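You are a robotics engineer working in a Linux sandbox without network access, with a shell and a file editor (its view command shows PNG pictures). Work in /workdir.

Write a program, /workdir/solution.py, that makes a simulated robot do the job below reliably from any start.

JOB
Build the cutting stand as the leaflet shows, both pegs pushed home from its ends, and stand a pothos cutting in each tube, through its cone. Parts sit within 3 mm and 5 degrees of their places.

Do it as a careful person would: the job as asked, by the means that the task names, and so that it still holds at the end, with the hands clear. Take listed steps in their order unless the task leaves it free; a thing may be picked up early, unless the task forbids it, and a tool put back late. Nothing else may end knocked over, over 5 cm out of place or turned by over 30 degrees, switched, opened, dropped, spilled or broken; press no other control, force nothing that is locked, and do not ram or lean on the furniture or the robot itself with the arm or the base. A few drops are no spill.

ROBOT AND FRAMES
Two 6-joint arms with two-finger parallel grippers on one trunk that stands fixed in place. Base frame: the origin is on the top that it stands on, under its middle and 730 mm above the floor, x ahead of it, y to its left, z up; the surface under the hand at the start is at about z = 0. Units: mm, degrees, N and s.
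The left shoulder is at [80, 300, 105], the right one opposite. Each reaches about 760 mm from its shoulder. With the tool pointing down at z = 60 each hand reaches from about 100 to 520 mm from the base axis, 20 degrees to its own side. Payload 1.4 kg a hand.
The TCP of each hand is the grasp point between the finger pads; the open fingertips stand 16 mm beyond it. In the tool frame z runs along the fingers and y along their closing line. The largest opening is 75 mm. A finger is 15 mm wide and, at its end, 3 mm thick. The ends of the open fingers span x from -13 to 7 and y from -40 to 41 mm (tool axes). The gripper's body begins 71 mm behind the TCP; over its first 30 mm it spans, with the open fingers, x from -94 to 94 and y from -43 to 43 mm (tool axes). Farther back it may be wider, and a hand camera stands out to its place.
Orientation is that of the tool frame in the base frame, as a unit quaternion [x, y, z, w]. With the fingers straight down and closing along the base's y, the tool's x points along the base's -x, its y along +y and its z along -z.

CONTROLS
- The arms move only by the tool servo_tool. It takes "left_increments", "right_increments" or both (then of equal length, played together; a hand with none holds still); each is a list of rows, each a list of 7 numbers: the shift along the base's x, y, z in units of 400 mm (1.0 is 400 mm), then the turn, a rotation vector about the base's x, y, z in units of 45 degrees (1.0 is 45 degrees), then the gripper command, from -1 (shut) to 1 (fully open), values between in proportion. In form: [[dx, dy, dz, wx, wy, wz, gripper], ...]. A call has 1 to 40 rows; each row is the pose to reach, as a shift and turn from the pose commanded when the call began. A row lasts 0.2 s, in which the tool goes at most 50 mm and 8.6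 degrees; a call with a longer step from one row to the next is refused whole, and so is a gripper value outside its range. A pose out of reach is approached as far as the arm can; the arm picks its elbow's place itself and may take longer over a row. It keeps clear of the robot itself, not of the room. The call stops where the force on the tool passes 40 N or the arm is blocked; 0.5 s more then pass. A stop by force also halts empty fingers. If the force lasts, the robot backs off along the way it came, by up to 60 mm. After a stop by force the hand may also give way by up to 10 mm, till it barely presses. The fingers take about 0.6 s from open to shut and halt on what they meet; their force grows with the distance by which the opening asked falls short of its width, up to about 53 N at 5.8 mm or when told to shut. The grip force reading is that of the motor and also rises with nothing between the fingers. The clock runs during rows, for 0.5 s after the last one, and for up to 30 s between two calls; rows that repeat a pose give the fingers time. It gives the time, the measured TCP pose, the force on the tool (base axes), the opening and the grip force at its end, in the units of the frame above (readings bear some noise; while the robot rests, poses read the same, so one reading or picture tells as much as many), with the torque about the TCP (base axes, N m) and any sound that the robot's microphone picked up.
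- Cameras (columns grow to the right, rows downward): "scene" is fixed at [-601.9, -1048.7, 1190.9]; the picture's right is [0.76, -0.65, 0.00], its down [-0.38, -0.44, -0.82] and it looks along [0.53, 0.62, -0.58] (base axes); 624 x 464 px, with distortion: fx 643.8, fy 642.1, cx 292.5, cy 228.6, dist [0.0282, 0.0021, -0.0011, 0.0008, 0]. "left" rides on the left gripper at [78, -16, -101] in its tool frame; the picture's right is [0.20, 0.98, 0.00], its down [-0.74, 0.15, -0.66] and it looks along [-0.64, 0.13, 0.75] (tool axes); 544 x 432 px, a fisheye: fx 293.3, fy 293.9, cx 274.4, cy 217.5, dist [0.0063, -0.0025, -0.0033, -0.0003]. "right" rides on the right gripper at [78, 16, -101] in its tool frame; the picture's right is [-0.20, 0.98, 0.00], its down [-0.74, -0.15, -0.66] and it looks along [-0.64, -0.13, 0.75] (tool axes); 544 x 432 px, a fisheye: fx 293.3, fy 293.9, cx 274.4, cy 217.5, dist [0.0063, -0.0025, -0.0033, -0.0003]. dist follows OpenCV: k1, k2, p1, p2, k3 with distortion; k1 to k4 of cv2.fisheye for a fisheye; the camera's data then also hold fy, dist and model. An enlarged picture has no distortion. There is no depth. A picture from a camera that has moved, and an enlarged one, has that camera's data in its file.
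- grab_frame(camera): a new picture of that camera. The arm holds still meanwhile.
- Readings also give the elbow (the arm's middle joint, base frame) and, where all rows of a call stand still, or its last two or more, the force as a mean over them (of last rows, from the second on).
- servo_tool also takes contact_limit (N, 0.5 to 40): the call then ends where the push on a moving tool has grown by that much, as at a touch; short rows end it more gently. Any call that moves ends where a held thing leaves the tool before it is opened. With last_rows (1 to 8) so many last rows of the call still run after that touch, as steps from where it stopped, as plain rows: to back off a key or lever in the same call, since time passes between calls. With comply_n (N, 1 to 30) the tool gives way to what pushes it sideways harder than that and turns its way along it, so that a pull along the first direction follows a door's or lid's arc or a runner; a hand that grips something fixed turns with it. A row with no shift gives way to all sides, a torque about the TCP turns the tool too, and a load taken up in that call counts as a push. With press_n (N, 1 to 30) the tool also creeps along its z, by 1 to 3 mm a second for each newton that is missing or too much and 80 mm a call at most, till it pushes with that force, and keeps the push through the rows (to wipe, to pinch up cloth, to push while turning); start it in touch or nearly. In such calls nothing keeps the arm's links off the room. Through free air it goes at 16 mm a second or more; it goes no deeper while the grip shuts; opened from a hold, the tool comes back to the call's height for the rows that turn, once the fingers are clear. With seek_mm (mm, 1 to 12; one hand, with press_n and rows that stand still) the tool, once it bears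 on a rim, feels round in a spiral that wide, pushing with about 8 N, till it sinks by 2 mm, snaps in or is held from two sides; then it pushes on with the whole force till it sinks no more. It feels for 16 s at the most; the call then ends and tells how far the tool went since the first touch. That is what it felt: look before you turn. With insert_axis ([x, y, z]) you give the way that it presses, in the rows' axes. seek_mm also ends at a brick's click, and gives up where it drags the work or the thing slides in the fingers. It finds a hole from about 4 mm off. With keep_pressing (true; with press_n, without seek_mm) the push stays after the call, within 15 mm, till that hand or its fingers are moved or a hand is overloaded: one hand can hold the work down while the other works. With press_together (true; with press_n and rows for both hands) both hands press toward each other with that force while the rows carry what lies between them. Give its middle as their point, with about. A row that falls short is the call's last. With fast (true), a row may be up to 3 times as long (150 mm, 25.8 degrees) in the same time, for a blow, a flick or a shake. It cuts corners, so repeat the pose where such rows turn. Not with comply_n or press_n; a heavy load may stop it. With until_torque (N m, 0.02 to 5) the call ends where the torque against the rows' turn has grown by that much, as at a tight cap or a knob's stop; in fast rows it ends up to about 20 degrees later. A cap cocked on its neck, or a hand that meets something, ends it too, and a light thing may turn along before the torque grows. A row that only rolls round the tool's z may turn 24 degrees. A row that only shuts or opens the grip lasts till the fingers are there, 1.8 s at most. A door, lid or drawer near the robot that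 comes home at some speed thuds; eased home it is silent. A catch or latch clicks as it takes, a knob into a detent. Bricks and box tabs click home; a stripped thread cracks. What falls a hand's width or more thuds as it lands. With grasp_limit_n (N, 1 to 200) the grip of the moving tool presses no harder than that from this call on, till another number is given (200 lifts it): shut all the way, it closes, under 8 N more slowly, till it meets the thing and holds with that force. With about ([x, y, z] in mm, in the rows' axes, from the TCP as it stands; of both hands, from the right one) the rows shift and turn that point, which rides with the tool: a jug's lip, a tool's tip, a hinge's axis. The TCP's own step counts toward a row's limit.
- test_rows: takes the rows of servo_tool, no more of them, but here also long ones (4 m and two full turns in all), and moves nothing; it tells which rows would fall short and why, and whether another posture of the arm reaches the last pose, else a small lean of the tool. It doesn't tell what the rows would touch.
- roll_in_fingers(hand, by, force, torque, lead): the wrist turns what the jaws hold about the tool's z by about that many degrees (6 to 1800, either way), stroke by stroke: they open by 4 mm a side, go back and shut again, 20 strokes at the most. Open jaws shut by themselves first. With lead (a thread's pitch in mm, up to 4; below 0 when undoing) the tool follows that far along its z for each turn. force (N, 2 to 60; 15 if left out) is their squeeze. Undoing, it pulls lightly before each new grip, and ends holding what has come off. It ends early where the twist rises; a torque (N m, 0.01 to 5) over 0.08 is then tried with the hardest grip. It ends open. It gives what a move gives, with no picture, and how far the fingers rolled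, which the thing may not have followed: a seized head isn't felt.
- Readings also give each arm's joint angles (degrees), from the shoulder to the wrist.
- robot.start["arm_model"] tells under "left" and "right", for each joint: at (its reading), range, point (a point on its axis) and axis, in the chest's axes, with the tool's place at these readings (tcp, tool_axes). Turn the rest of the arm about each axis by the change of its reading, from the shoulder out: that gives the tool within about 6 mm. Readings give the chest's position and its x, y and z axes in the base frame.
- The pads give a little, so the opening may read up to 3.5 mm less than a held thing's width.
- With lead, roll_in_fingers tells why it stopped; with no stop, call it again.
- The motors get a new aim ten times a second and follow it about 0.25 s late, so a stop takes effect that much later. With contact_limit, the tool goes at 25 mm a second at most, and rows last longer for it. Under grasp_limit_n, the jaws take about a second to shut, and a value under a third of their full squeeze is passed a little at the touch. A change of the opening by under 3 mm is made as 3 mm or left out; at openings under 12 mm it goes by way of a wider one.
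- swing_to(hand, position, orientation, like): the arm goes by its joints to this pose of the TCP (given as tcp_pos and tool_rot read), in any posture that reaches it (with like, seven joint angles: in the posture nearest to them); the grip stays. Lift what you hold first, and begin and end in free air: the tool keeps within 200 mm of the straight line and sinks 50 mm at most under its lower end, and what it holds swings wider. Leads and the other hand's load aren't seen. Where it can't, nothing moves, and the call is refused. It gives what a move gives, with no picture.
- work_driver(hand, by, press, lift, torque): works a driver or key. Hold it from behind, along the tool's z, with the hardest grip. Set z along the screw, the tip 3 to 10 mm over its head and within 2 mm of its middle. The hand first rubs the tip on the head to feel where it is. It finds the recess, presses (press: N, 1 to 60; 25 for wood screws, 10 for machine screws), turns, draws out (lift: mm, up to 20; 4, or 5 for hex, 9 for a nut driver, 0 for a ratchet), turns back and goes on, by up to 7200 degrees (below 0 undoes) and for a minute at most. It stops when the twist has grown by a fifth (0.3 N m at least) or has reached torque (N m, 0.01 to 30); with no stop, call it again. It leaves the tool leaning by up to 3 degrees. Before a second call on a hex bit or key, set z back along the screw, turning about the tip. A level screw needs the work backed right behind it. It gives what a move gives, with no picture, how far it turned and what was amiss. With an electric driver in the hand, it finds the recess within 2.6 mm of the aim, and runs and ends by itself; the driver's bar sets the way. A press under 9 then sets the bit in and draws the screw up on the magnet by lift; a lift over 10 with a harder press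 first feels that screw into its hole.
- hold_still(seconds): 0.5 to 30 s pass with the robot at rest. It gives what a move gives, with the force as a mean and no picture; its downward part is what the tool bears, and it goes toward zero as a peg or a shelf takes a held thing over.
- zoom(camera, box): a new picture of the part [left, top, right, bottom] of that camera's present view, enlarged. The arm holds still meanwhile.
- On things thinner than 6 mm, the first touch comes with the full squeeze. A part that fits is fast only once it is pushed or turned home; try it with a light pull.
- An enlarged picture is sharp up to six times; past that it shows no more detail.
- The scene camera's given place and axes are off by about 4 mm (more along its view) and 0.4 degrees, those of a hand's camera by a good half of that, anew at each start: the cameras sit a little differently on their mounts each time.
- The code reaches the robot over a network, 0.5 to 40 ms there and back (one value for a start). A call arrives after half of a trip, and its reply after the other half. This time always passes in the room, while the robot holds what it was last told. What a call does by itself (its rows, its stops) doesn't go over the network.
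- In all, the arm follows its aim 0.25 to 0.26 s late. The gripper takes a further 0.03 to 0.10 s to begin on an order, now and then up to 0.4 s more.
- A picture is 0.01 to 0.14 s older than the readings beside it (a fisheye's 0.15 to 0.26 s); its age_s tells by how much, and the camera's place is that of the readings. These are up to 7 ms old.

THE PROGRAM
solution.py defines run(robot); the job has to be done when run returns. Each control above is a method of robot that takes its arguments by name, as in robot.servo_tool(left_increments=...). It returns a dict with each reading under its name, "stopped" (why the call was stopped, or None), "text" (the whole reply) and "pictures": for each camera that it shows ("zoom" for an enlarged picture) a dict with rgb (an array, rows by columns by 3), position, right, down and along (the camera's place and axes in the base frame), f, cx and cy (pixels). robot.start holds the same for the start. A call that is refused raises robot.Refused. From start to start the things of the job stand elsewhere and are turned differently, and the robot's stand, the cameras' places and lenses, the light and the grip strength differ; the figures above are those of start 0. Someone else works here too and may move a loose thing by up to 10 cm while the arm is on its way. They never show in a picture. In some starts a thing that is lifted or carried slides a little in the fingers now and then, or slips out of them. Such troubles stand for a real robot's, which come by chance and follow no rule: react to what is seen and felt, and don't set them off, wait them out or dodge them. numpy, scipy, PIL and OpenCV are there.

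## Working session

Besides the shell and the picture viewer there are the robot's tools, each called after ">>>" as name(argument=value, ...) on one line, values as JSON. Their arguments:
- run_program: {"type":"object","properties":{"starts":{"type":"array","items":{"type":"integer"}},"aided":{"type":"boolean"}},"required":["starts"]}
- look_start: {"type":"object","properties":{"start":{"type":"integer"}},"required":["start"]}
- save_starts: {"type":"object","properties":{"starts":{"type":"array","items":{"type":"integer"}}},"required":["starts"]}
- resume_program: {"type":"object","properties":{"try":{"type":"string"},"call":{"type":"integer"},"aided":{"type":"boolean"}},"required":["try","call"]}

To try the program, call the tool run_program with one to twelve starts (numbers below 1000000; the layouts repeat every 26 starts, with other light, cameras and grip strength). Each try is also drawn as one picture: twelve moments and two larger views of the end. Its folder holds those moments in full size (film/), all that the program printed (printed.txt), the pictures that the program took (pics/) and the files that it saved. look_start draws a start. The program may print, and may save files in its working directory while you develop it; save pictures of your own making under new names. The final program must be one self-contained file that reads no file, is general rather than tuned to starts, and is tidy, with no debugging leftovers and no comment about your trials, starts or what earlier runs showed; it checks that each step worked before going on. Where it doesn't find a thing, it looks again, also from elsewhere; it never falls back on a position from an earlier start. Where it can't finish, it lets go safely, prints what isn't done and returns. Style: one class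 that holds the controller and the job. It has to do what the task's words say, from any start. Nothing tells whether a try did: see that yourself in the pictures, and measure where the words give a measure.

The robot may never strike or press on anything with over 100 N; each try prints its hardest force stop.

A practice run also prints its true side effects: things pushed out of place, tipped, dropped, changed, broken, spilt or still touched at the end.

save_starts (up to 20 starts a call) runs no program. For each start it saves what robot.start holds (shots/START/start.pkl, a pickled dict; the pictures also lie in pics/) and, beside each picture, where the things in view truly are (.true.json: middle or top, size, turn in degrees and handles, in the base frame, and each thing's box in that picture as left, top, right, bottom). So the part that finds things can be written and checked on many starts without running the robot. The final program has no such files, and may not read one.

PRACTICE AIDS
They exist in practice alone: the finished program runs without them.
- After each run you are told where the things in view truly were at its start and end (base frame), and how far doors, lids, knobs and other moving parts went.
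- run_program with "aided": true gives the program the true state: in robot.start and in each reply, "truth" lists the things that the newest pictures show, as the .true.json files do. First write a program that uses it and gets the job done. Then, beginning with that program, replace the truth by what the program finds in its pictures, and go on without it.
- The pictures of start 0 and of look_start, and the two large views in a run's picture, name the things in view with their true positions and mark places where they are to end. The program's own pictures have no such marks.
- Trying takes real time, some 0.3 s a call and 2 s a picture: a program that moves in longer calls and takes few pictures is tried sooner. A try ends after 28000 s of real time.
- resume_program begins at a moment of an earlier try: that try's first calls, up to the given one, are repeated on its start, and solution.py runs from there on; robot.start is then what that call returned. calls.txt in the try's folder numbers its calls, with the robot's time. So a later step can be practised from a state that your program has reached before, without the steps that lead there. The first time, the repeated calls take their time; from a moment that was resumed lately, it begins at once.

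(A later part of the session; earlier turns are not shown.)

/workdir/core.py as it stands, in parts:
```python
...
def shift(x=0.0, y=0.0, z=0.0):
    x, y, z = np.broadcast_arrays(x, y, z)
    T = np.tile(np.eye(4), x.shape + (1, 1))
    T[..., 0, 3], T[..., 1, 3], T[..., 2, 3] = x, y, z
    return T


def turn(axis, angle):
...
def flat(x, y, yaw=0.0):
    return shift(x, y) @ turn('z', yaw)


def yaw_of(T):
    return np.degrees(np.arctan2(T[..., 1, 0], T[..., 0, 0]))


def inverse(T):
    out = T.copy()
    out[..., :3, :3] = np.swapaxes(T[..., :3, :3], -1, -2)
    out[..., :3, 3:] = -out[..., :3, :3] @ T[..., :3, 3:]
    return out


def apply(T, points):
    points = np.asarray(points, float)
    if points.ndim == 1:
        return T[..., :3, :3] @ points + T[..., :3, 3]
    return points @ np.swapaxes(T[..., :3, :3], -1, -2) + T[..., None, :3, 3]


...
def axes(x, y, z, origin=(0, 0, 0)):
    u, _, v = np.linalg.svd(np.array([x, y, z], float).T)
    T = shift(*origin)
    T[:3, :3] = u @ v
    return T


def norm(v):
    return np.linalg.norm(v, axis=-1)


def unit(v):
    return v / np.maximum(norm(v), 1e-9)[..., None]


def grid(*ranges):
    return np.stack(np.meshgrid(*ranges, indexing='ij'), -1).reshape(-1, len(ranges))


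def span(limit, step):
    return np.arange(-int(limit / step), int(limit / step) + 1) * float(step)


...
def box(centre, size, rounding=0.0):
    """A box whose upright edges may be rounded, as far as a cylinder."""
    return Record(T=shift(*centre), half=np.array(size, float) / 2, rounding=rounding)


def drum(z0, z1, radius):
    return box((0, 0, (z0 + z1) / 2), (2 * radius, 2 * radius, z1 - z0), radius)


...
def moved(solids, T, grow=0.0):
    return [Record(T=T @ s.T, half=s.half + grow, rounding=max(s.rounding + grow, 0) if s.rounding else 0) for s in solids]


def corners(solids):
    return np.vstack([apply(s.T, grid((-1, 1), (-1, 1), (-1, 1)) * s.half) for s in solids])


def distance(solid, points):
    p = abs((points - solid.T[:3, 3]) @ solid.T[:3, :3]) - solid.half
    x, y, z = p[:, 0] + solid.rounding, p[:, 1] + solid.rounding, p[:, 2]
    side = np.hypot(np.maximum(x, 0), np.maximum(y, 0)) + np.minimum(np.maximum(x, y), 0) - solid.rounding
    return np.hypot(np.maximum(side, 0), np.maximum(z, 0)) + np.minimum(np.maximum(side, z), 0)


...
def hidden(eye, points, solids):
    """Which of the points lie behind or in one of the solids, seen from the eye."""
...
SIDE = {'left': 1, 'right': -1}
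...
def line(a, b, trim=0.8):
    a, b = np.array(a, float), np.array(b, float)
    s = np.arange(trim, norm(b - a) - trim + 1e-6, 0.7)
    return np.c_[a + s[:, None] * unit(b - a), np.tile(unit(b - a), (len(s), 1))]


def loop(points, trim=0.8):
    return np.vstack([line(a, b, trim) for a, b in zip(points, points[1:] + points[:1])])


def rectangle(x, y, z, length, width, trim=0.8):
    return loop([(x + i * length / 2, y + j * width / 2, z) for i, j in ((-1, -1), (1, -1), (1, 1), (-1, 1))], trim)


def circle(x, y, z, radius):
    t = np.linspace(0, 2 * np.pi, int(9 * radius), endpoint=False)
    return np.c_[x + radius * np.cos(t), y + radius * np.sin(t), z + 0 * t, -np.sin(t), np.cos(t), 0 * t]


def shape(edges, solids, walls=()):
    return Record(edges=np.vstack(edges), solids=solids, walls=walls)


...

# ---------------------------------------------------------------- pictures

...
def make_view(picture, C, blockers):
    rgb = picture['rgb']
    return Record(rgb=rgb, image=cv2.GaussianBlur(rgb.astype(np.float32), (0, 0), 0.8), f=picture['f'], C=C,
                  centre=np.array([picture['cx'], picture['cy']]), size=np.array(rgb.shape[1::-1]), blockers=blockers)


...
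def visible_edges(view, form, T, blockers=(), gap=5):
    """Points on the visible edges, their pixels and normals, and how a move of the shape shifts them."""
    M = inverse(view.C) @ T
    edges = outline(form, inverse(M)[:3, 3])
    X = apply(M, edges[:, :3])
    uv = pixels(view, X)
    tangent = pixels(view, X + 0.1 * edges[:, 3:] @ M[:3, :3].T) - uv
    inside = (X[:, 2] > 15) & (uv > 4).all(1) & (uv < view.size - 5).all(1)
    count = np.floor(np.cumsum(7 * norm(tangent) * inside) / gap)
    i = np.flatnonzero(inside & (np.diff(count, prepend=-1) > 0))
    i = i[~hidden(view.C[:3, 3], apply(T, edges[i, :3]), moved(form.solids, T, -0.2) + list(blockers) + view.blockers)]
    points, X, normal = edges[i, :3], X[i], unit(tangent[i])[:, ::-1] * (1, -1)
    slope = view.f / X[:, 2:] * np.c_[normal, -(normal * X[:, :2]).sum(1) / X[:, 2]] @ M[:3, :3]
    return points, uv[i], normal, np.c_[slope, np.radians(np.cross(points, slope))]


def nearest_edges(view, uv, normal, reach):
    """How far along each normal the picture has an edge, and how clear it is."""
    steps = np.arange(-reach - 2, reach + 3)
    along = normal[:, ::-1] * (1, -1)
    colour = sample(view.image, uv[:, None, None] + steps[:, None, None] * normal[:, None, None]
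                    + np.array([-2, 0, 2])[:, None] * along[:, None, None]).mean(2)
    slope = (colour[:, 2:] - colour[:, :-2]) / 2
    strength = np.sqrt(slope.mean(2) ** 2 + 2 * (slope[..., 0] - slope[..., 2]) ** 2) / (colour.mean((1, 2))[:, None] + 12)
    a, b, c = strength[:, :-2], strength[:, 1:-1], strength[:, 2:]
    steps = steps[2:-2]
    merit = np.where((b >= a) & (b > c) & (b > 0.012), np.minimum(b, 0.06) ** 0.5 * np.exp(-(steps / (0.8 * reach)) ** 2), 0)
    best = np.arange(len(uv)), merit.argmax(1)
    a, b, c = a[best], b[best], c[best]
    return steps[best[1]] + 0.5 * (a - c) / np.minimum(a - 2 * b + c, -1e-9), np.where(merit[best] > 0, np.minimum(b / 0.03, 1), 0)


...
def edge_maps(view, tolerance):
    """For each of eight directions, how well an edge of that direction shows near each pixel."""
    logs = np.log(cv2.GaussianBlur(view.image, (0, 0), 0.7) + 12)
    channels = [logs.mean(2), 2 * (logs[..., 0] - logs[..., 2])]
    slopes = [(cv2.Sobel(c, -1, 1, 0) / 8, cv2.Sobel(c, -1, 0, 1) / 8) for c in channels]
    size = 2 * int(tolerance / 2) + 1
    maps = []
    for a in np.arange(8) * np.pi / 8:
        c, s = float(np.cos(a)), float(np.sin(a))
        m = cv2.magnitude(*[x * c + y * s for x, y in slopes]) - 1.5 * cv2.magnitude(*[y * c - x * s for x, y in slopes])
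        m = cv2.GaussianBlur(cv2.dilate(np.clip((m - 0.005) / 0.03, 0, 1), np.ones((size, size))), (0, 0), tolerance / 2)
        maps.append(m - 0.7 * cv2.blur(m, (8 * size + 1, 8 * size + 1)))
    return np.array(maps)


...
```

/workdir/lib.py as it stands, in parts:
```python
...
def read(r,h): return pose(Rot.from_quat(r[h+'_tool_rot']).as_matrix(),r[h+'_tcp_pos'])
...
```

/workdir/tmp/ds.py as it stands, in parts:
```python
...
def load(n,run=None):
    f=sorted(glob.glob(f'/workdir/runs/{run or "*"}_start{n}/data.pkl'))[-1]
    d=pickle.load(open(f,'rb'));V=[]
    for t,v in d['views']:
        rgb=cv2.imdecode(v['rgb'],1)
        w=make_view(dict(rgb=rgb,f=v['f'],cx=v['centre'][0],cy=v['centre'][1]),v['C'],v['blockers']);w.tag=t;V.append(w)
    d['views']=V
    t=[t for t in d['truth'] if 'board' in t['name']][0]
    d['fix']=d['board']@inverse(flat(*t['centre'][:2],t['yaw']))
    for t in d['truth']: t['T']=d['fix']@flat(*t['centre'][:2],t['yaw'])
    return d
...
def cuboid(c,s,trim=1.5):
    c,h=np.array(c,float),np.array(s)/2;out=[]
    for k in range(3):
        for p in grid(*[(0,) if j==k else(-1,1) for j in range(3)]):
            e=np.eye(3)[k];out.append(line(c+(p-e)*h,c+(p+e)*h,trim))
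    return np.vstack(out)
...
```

View /workdir/tmp/o.png

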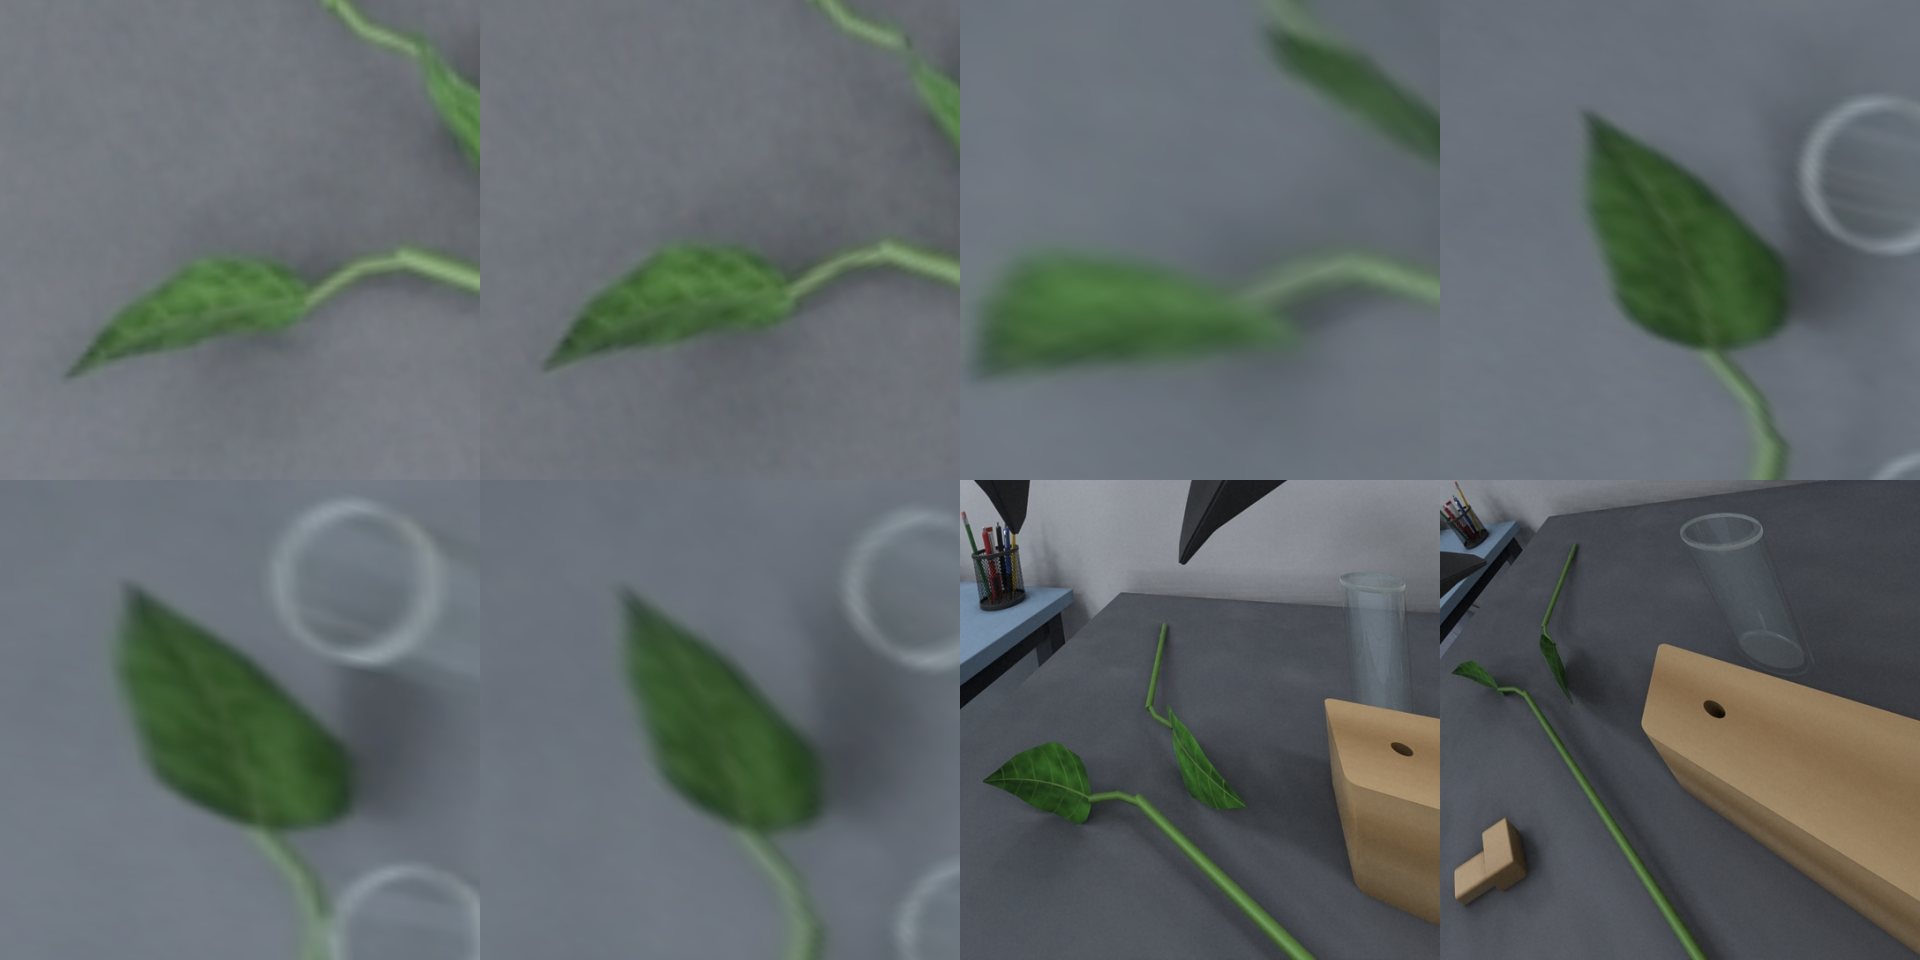

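```bash
cd /workdir; python3 - <<'E'
s=open('core.py').read()
a=s.index('def shape(');b=s.index('# ---------------------------------------------------------------- pictures')
s=s[:a]+'''def cuboid(solid, trim=1.5):
    """The twelve edges of a box."""
    out = []
    for k, along in enumerate(np.eye(3)):
        for p in grid(*[(0,) if j == k else (-1, 1) for j in range(3)]):
            out.append(line(apply(solid.T, (p - along) * solid.half), apply(solid.T, (p + along) * solid.half), trim))
    return np.vstack(out)


def shape(edges, solids, walls=(), level=None, tint=None, yaws=(0,), clear=False):
    """Level, tint and yaws tell how to find it from above: the height of its outline and its contrast to the table."""
    return Record(edges=np.vstack(edges), solids=solids, walls=walls, level=level, tint=tint, yaws=yaws, opaque=[] if clear else solids)


def upright_shape():
    body, top, foot = box((0, 0, 47), (13.7, 53.5, 59.8)), box((0, 0, 94.5), (13.7, 29.3, 36.6)), box((0, 0, 9), (13.7, 29.3, 17.6))
    edges = np.vstack([cuboid(body), cuboid(top), cuboid(foot)])
    seam = (abs(abs(edges[:, 2] - 47) - 30) < 1.5) & (abs(edges[:, 1]) < 17) & (abs(edges[:, 5]) < 0.5)
    holes = [loop([(x, -5.6, 92.3), (x, 5.6, 92.3), (x, 5.6, 103.4), (x, -5.6, 103.4)]) for x in (-6.85, 6.85)]
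    return shape([edges[~seam]] + holes, [body, top, foot], level=113, tint=WALNUT, yaws=np.arange(0, 180, 10))


def block_shape(size, tint, yaws, trim=4):
    solid = box((0, 0, size[2] / 2), size)
    return shape([cuboid(solid, trim)], [solid], level=size[2], tint=tint, yaws=yaws)


MORTISES = (-172, 172)
HOLES = (-108, -36, 36, 108)
SLOT_Y = -35
WALNUT, PINE, WHITE, GREEN = (0, 0.5, 0), (0.25, 0.6, 0), (0.6, 0, 0), (0, 0, 0.4)
CROSSWISE = np.arange(-150, -29, 3)
PEG = [box((-13.7, 0, 8.5), (18.4, 15.45, 16.3)), box((9.1, 0, 5.1), (27.2, 9.85, 8.4))]
LEAFLET = moved([box((0, 0, 150), (420, 2, 300))], turn('x', -30))

SHAPES = {
    'board': shape([rectangle(0, 0, 24, 399.9, 96, 5), rectangle(0, SLOT_Y, 24, 70.8, 5.7)]
                   + [rectangle(x, 0, 24, 14.55, 30.55) for x in MORTISES] + [circle(x, 0, 24, 15.6) for x in HOLES],
                   [box((0, 0, 12), (400, 96, 24))], level=24, tint=WALNUT, yaws=np.arange(-130, -49, 1.5)),
    'rail': shape([rectangle(0, 0, 15, 399.9, 53.85, 5)]
                  + [rectangle(x, 0, 15, 14.95, 30.95) for x in MORTISES] + [circle(x, 0, 15, 15.9) for x in HOLES],
                  [box((0, 0, 7.5), (400, 54, 15))], level=15, tint=WALNUT, yaws=np.arange(-180, 0, 1.5)),
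    'upright': upright_shape(),
    'peg': shape([cuboid(s, 2) for s in PEG], PEG, level=9.3, tint=PINE, yaws=np.arange(0, 360, 10)),
    'plate': block_shape((69.6, 4.5, 32), PINE, CROSSWISE, 1.5),
    'tube': shape([circle(0, 0, 105, 15.05), circle(0, 0, 105, 12.8), circle(0, 0, 4.7, 11.76)], [drum(0, 105, 15)],
                  [(8, 15, 100, 15)], level=105, clear=True),
    'cone': shape([circle(0, 0, 30, 21.95), circle(0, 0, 30, 18.9), circle(0, 0, 21.6, 22)],
                  [drum(21.6, 30, 21.9), drum(13, 21.6, 15), drum(0, 13, 11)], [(21.6, 22, 30, 21.95)], level=30, tint=WHITE),
    'rack': block_shape((210, 64, 24), PINE, CROSSWISE),
    'block': block_shape((232, 52, 46), PINE, CROSSWISE),
    'carton': block_shape((125, 60, 170), GREEN, CROSSWISE),
    'leaflet': shape([cuboid(LEAFLET[0])], LEAFLET + [box((0, 76, 1), (420, 152, 2)), box((0, 110, 65), (420, 76, 130))],
                     level=1, tint=WHITE, yaws=np.arange(-114, -65, 1.5)),
}

'''+s[b:]
s=s.replace("""    rgb = picture['rgb']
    return Record(rgb=rgb, image=cv2.GaussianBlur(rgb.astype(np.float32), (0, 0), 0.8), f=picture['f'], C=C,
                  centre=np.array([picture['cx'], picture['cy']]), size=np.array(rgb.shape[1::-1]), blockers=blockers)
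""","""    image = cv2.GaussianBlur(picture['rgb'].astype(np.uint16) * 64, (0, 0), 0.8)
    return Record(image=image, f=picture['f'], C=C, centre=np.array([picture['cx'], picture['cy']]),
                  size=np.array(image.shape[1::-1]), blockers=blockers)


def tones(view):
    \"\"\"How light, how warm and how green each pixel is.\"\"\"
    r, g, b = cv2.split(cv2.log(view.image.astype(np.float32) / 64 + 10))
    return cv2.merge([(r + g + b) / 3, r - b, g - np.maximum(r, b)])
""")
s=s.replace("along[:, None, None]).mean(2)","along[:, None, None]).mean(2) / 64")
s=s.replace("""    logs = np.log(cv2.GaussianBlur(view.image, (0, 0), 0.7) + 12)
    channels = [logs.mean(2), 2 * (logs[..., 0] - logs[..., 2])]
""","""    light, warmth, _ = cv2.split(cv2.GaussianBlur(tones(view), (0, 0), 0.7))
    channels = [light, 2 * warmth]
""")
s=s.replace("moved(form.solids, T, -0.2)","moved(form.opaque, T, -0.2)")
s=s.replace('''#CLASS
''','''# ---------------------------------------------------------------- maps
# A map shows a level plane from above, put together from many views; rows run along x, columns along y.

TABLE = (np.array([0, -860]), np.array([760, 860]))
CELL = 2.0


def onto_plane(view, image, z, region):
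    scale = image.shape[1] / view.size[0]
    centre = (view.centre + 0.5) * scale - 0.5
    M = inverse(view.C) @ shift(*region[0], z)
    H = np.array([[view.f * scale, 0, centre[0]], [0, view.f * scale, centre[1]], [0, 0, 1]]) @ (M[:3, [1, 0, 3]] * (CELL, CELL, 1))
    size = ((region[1] - region[0]) / CELL).astype(int)
    return cv2.warpPerspective(image, H, (size[1], size[0]), flags=cv2.INTER_LINEAR | cv2.WARP_INVERSE_MAP)


def trust(view, z, blockers):
    """A small picture of how well each part of a view shows the plane."""
    rows, columns = view.size[::-1] // 8
    uv = (grid(np.arange(rows), np.arange(columns))[:, ::-1] + 0.5) * view.size[0] / columns
    eye, rays = view.C[:3, 3], unit(np.c_[(uv - view.centre) / view.f, np.ones(len(uv))] @ view.C[:3, :3].T)
    steep = np.maximum(-rays[:, 2], 1e-3)
    length = (eye[2] - z) / steep
    weight = steep / (1 + (length / view.f / 1.2) ** 3) * (steep > 0.2) * ~hidden(eye, eye + rays * length[:, None], view.blockers + blockers)
    return cv2.erode(weight.reshape(rows, columns).astype(np.float32), np.ones((3, 3)), borderType=cv2.BORDER_CONSTANT, borderValue=0)


def overhead(views, z, region, blockers):
    """The mean tones on a plane, its edges as vectors of twice their angle, and how well it was seen."""
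    total, weights = 0, 1e-4
    for view in views:
        weight = onto_plane(view, trust(view, z, blockers), z, region)
        tone = onto_plane(view, tones(view), z, region)
        gx, gy = (cv2.Sobel(tone[..., :2], -1, *order) / 8 for order in ((0, 1), (1, 0)))
        xx, yy, xy = (product[..., 0] + product[..., 1] for product in (gx * gx, gy * gy, gx * gy))
        power = xx + yy + 0.025 ** 2
        total = total + weight[..., None] * cv2.merge([*cv2.split(tone), (xx - yy) / power, 2 * xy / power])
        weights = weights + weight
    total /= weights[..., None]
    total[weights < 2e-3, :3] = np.median(total[weights >= 2e-3, :3], 0) if (weights >= 2e-3).any() else 0
    return total


def spot(views, form, region, count, blockers, base=0.0):
    """The likeliest poses of a shape that stands at the height base, each with its score."""
    chart = overhead(views, base + form.level, region, blockers)
    reach = norm(corners(form.solids)[:, :2]).max()
    step = CELL * (2 if reach > 60 else 1)
    chart = cv2.resize(chart, None, fx=CELL / step, fy=CELL / step, interpolation=cv2.INTER_AREA)
    offsets = span(reach + 14, step)
    cells = grid(offsets, offsets, (form.level - 0.5,))
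    rim = form.edges[(abs(form.edges[:, 2] - form.level) < 1.5) & (abs(form.edges[:, 5]) < 0.1)]
    scores, yaws = np.zeros(chart.shape[:2], np.float32), np.zeros(chart.shape[:2])
    for yaw in form.yaws:
        index = np.round((apply(turn('z', yaw), rim[:, :3])[:, :2] - offsets[0]) / step).astype(int)
        kernel = np.zeros((len(offsets),) * 2, complex)
        np.add.at(kernel, tuple(index.T), -np.exp(2j * np.radians(yaw)) * (rim[:, 3] + 1j * rim[:, 4]) ** 2 / len(rim))
        score = cv2.filter2D(chart[..., 3], -1, kernel.real) + cv2.filter2D(chart[..., 4], -1, kernel.imag)
        if form.tint:
            depth = np.min([distance(s, cells) for s in moved(form.solids, turn('z', yaw))], 0).reshape(kernel.shape)
            inner, outer = depth < 0, (depth > 3) & (depth < 14)
            contrast = cv2.filter2D(chart[..., :3] @ np.float32(form.tint), -1, inner / inner.sum() - outer / outer.sum())
            score = (score + 0.1) * np.clip(contrast / np.dot(form.tint, form.tint), 0, 1.2)
        yaws[score > scores] = yaw
        scores = np.maximum(scores, score)
    places = grid(*[np.arange(n) for n in scores.shape]) * step + region[0] + (step - CELL) / 2
    scores, found = scores.ravel(), []
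    for _ in range(count):
        i = scores.argmax()
        found.append((flat(*places[i], yaws.flat[i]) @ shift(z=base), scores[i]))
        scores[norm(places - places[i]) < min(1.5 * reach, 50)] = 0
    return found


#CLASS
''')
open('core.py','w').write(s)
s=open('tmp/ds.py').read()
s=s.replace("w.tag=t;","w.tag=t;w.rgb=rgb;")
open('tmp/ds.py','w').write(s)
E
cat > tmp/d1.py <<'E'
import sys,time;sys.path.insert(0,'/workdir/tmp')
from ds import *
for n in map(int,sys.argv[1:]):
    d=load(n);V=[v for v in d['views'] if v.tag in SIDE];S=[v for v in d['views'] if v.tag=='scene'];t0=time.time()
    tb=[t for t in d['truth'] if 'board' in t['name']][0]
    print('start',n,'scene board',[(np.round(T[:2,3]-tb['centre'][:2]).tolist(),float(yaw_of(T).round()-tb['yaw']),round(float(s),2)) for T,s in spot(S,SHAPES['board'],TABLE,3,[])])
    bl=moved(SHAPES['board'].solids,d['board'],-1)
    for k,c in(('leaflet',1),('rail',1),('rack',1),('block',1),('carton',1),('peg',2),('cone',4),('tube',4)):
        F=spot(V,SHAPES[k],TABLE,c+2,bl);tr=[t['T'] for t in d['truth'] if k in t['name']]
        print(' ',k,' '.join(f"{s:.2f}"+(f"[{min(norm(T[:2,3]-t[:2,3]) for t in tr):.0f}]" if tr else f"({T[0,3]:.0f},{T[1,3]:.0f},{yaw_of(T):.0f})") for T,s in F))
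        for T,s in F[:c]: bl=bl+moved(SHAPES[k].opaque,T)
    print(time.time()-t0)
E
OMP_NUM_THREADS=1 python3 tmp/d1.py 0 9 3
```

```text
start 0 scene board [([78.0, 282.0], 1.0, 0.26), ([78.0, 354.0], 1.0, 0.25), ([78.0, 426.0], 1.0, 0.19)]
  leaflet 0.37(493,125,-92) 0.34(493,177,-92) 0.28(493,229,-92)
  rail 0.61[3] 0.36[71] 0.36[70]
  rack 0.47(449,453,-90) 0.42(461,-239,-93) 0.33(273,-39,-84)
  block 0.74(441,445,-90) 0.33(441,497,-90) 0.31(441,393,-90)
  carton 0.42(677,-467,-102) 0.21(621,-463,-90) 0.11(277,-855,-93)
  peg 0.83[2] 0.71[5] 0.31[618] 0.22[299]
  cone 1.06[1] 1.04[5] 0.97[2] 0.96[297] 0.29[383] 0.18[447]
  tube 0.63[4] 0.63[1] 0.60[75] 0.60[3] 0.38[254] 0.34[312]
17.023018836975098
start 9 scene board [([-3.0, 1.0], 0.0, 0.71), ([-11.0, -67.0], 0.0, 0.32), ([5.0, 73.0], 0.0, 0.32)]
  leaflet 0.42(545,-63,-96) 0.32(549,-11,-96) 0.25(553,41,-96)
  rail 0.67[2] 0.37[72] 0.37[68]
  rack 0.58(517,-435,-87) 0.36(281,-135,-90) 0.35(517,273,-90)
  block 0.70(505,289,-90) 0.28(277,-15,-90) 0.28(277,-79,-90)
  carton 0.26(677,-619,-108) 0.23(733,-635,-105) 0.14(649,-571,-30)
  peg 0.82[3] 0.76[4] 0.28[129] 0.19[240]
  cone 1.14[2] 1.13[3] 1.12[2] 1.06[166] 0.22[428] 0.19[165]
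  tube 0.64[4] 0.57[179] 0.54[3] 0.51[3] 0.46[753] 0.35[212]
17.093783378601074
start 3 scene board [([-4.0, 6.0], -1.0, 0.66), ([-8.0, 74.0], 1.0, 0.31), ([-4.0, -66.0], -1.0, 0.3)]
  leaflet 0.41(509,-259,-88) 0.32(505,-207,-88) 0.27(505,-155,-88)
  rail 0.59[2] 0.34[71] 0.33[71]
  rack 0.53(505,-623,-87) 0.34(513,81,-90) 0.25(233,-307,-99)
  block 0.77(505,97,-90) 0.31(505,45,-90) 0.31(505,149,-90)
  carton 0.24(689,-803,-102) 0.18(605,-727,-30) 0.11(669,-755,-30)
  peg 0.77[3] 0.68[0] 0.28[785] 0.26[812]
  cone 1.11[2] 1.10[2] 1.08[93] 1.04[0] 0.22[120] 0.19[1130]
  tube 0.69[1] 0.64[0] 0.59[233] 0.55[1] 0.38[380] 0.35[605]
17.297200918197632
```

```bash
cd /workdir; python3 - <<'E'
s=open('core.py').read()
s=s.replace('''#CLASS
''','''def green_cloud(views, region, heights, blockers):
    """For each cell over the region, the share of the views in which it looks green."""
    votes = np.zeros((len(heights), *((region[1] - region[0]) / CELL).astype(int), 3), np.float32)
    for view in views:
        weight = cv2.resize(trust(view, heights[0], blockers), tuple(view.size))
        if onto_plane(view, weight, heights[0], region).any():
            green = cv2.dilate(np.clip(10 * tones(view)[..., 2] - 0.7, 0, 1), np.ones((3, 3)))
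            image = cv2.merge([green * np.sqrt(weight), np.sqrt(weight), np.sign(weight)])
            for k, z in enumerate(heights):
                votes[k] += onto_plane(view, image, z, region)
    return np.moveaxis(votes[..., 0] / (votes[..., 1] + 0.1) * (votes[..., 2] > 1.5), 0, -1)


#CLASS
''')
open('core.py','w').write(s)
E
cat > tmp/d2.py <<'E'
import sys;sys.path.insert(0,'/workdir/tmp')
from ds import *
out=[]
for n,k in((0,0),(0,2),(9,2),(6,2),(3,1),(13,0)):
    d=load(n);V=[v for v in d['views'] if v.tag in SIDE]
    c=[t for t in d['truth'] if 'poth' in t['name']][k];c0=c['T'][:2,3];H=np.arange(0,60,2.)
    G=green_cloud(V,(c0-130,c0+130),H,[]);Q=np.argwhere(G>.8*G.max())*2.+np.r_[c0-130,0]
    rng=np.random.default_rng(0);best=0
    for _ in range(3000):
        a,b=Q[rng.integers(len(Q),size=2)]
        if norm(a-b)<60: continue
        u=unit(b-a);s=(Q-a)@u;i=norm(Q-a-s[:,None]*u)<3;sc=len(np.unique((s[i]/3).astype(int)))+i.sum()/500-norm(np.cross(c0.tolist()+[15]-a,u))/5
        if sc>best: best,I=sc,i
    m=Q[I].mean(0);u=np.linalg.svd(Q[I]-m,full_matrices=False)[2][0];s=(Q-m)@u;r=Q-m-s[:,None]*u
    lf=(norm(r)>8)&(norm(r)<70)&(abs(s)>70)&(abs(s)<170)
    if s[lf].mean()<0: u,s=-u,-s
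    lf&=s>0;y=unit(r[lf].mean(0));T=axes(np.cross(y,u),y,u,m+u*s[I].min());q=apply(inverse(T),Q);print(n,c['centre'],c['tilt'],G.max(),T[:3,3],T[2,:3],s[I].max()-s[I].min(),apply(inverse(T),np.r_[c0,c['centre'][2]]))
    im=np.full((480,1000,3),255,np.uint8)
    for x in range(0,250,10): im[:,x*4]=200;cv2.putText(im,str(x),(x*4,10),0,.35,(0,0,0))
    for yy in range(0,480,40): im[yy]=200
    for p in q: cv2.circle(im,(int(p[2]*4),int(120+p[0]*4)),1,(0,120,0),-1);cv2.circle(im,(int(p[2]*4),int(240+p[1]*4)),1,(200,0,0),-1)
    out.append(im)
cv2.imwrite('tmp/o.png',np.vstack([np.hstack(out[i:i+2]) for i in(0,2,4)]))
E
OMP_NUM_THREADS=1 python3 tmp/d2.py
```

```text
0 [373.0, 608.0, 15.0] 85 0.97392595 [353.43 495.62  10.98] [-0.43  0.9   0.03] 182.47566188180284 [ 23.34  11.83 115.54]
0 [176.0, 461.0, 15.0] 85 0.96638995 [ 98.78 450.13  -1.61] [-0.9   0.39  0.2 ] 161.69041754700186 [ 4.5  22.49 61.08]
9 [324.0, 290.0, 15.0] 85 0.9697076 [374.27 185.49  10.22] [-0.99  0.08  0.1 ] 214.33362428480694 [  8.34  20.54 114.55]
6 [316.0, 663.0, 15.0] 85 0.97742677 [293.26 778.53  -1.23] [-0.92 -0.35  0.18] 175.3619601991346 [ -5.33  26.91 115.34]
3 [417.0, 91.0, 15.0] 85 0.9753758 [398.12 -26.39   0.93] [-0.81  0.58  0.05] 210.3439270987148 [-41.42 -43.74 114.97]
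13 [412.0, 569.0, 20.0] 90 0.977441 [521.53 606.56  -1.28] [-0.88  0.47  0.08] 203.00692691181257 [ -2.94  19.49 116.48]
```

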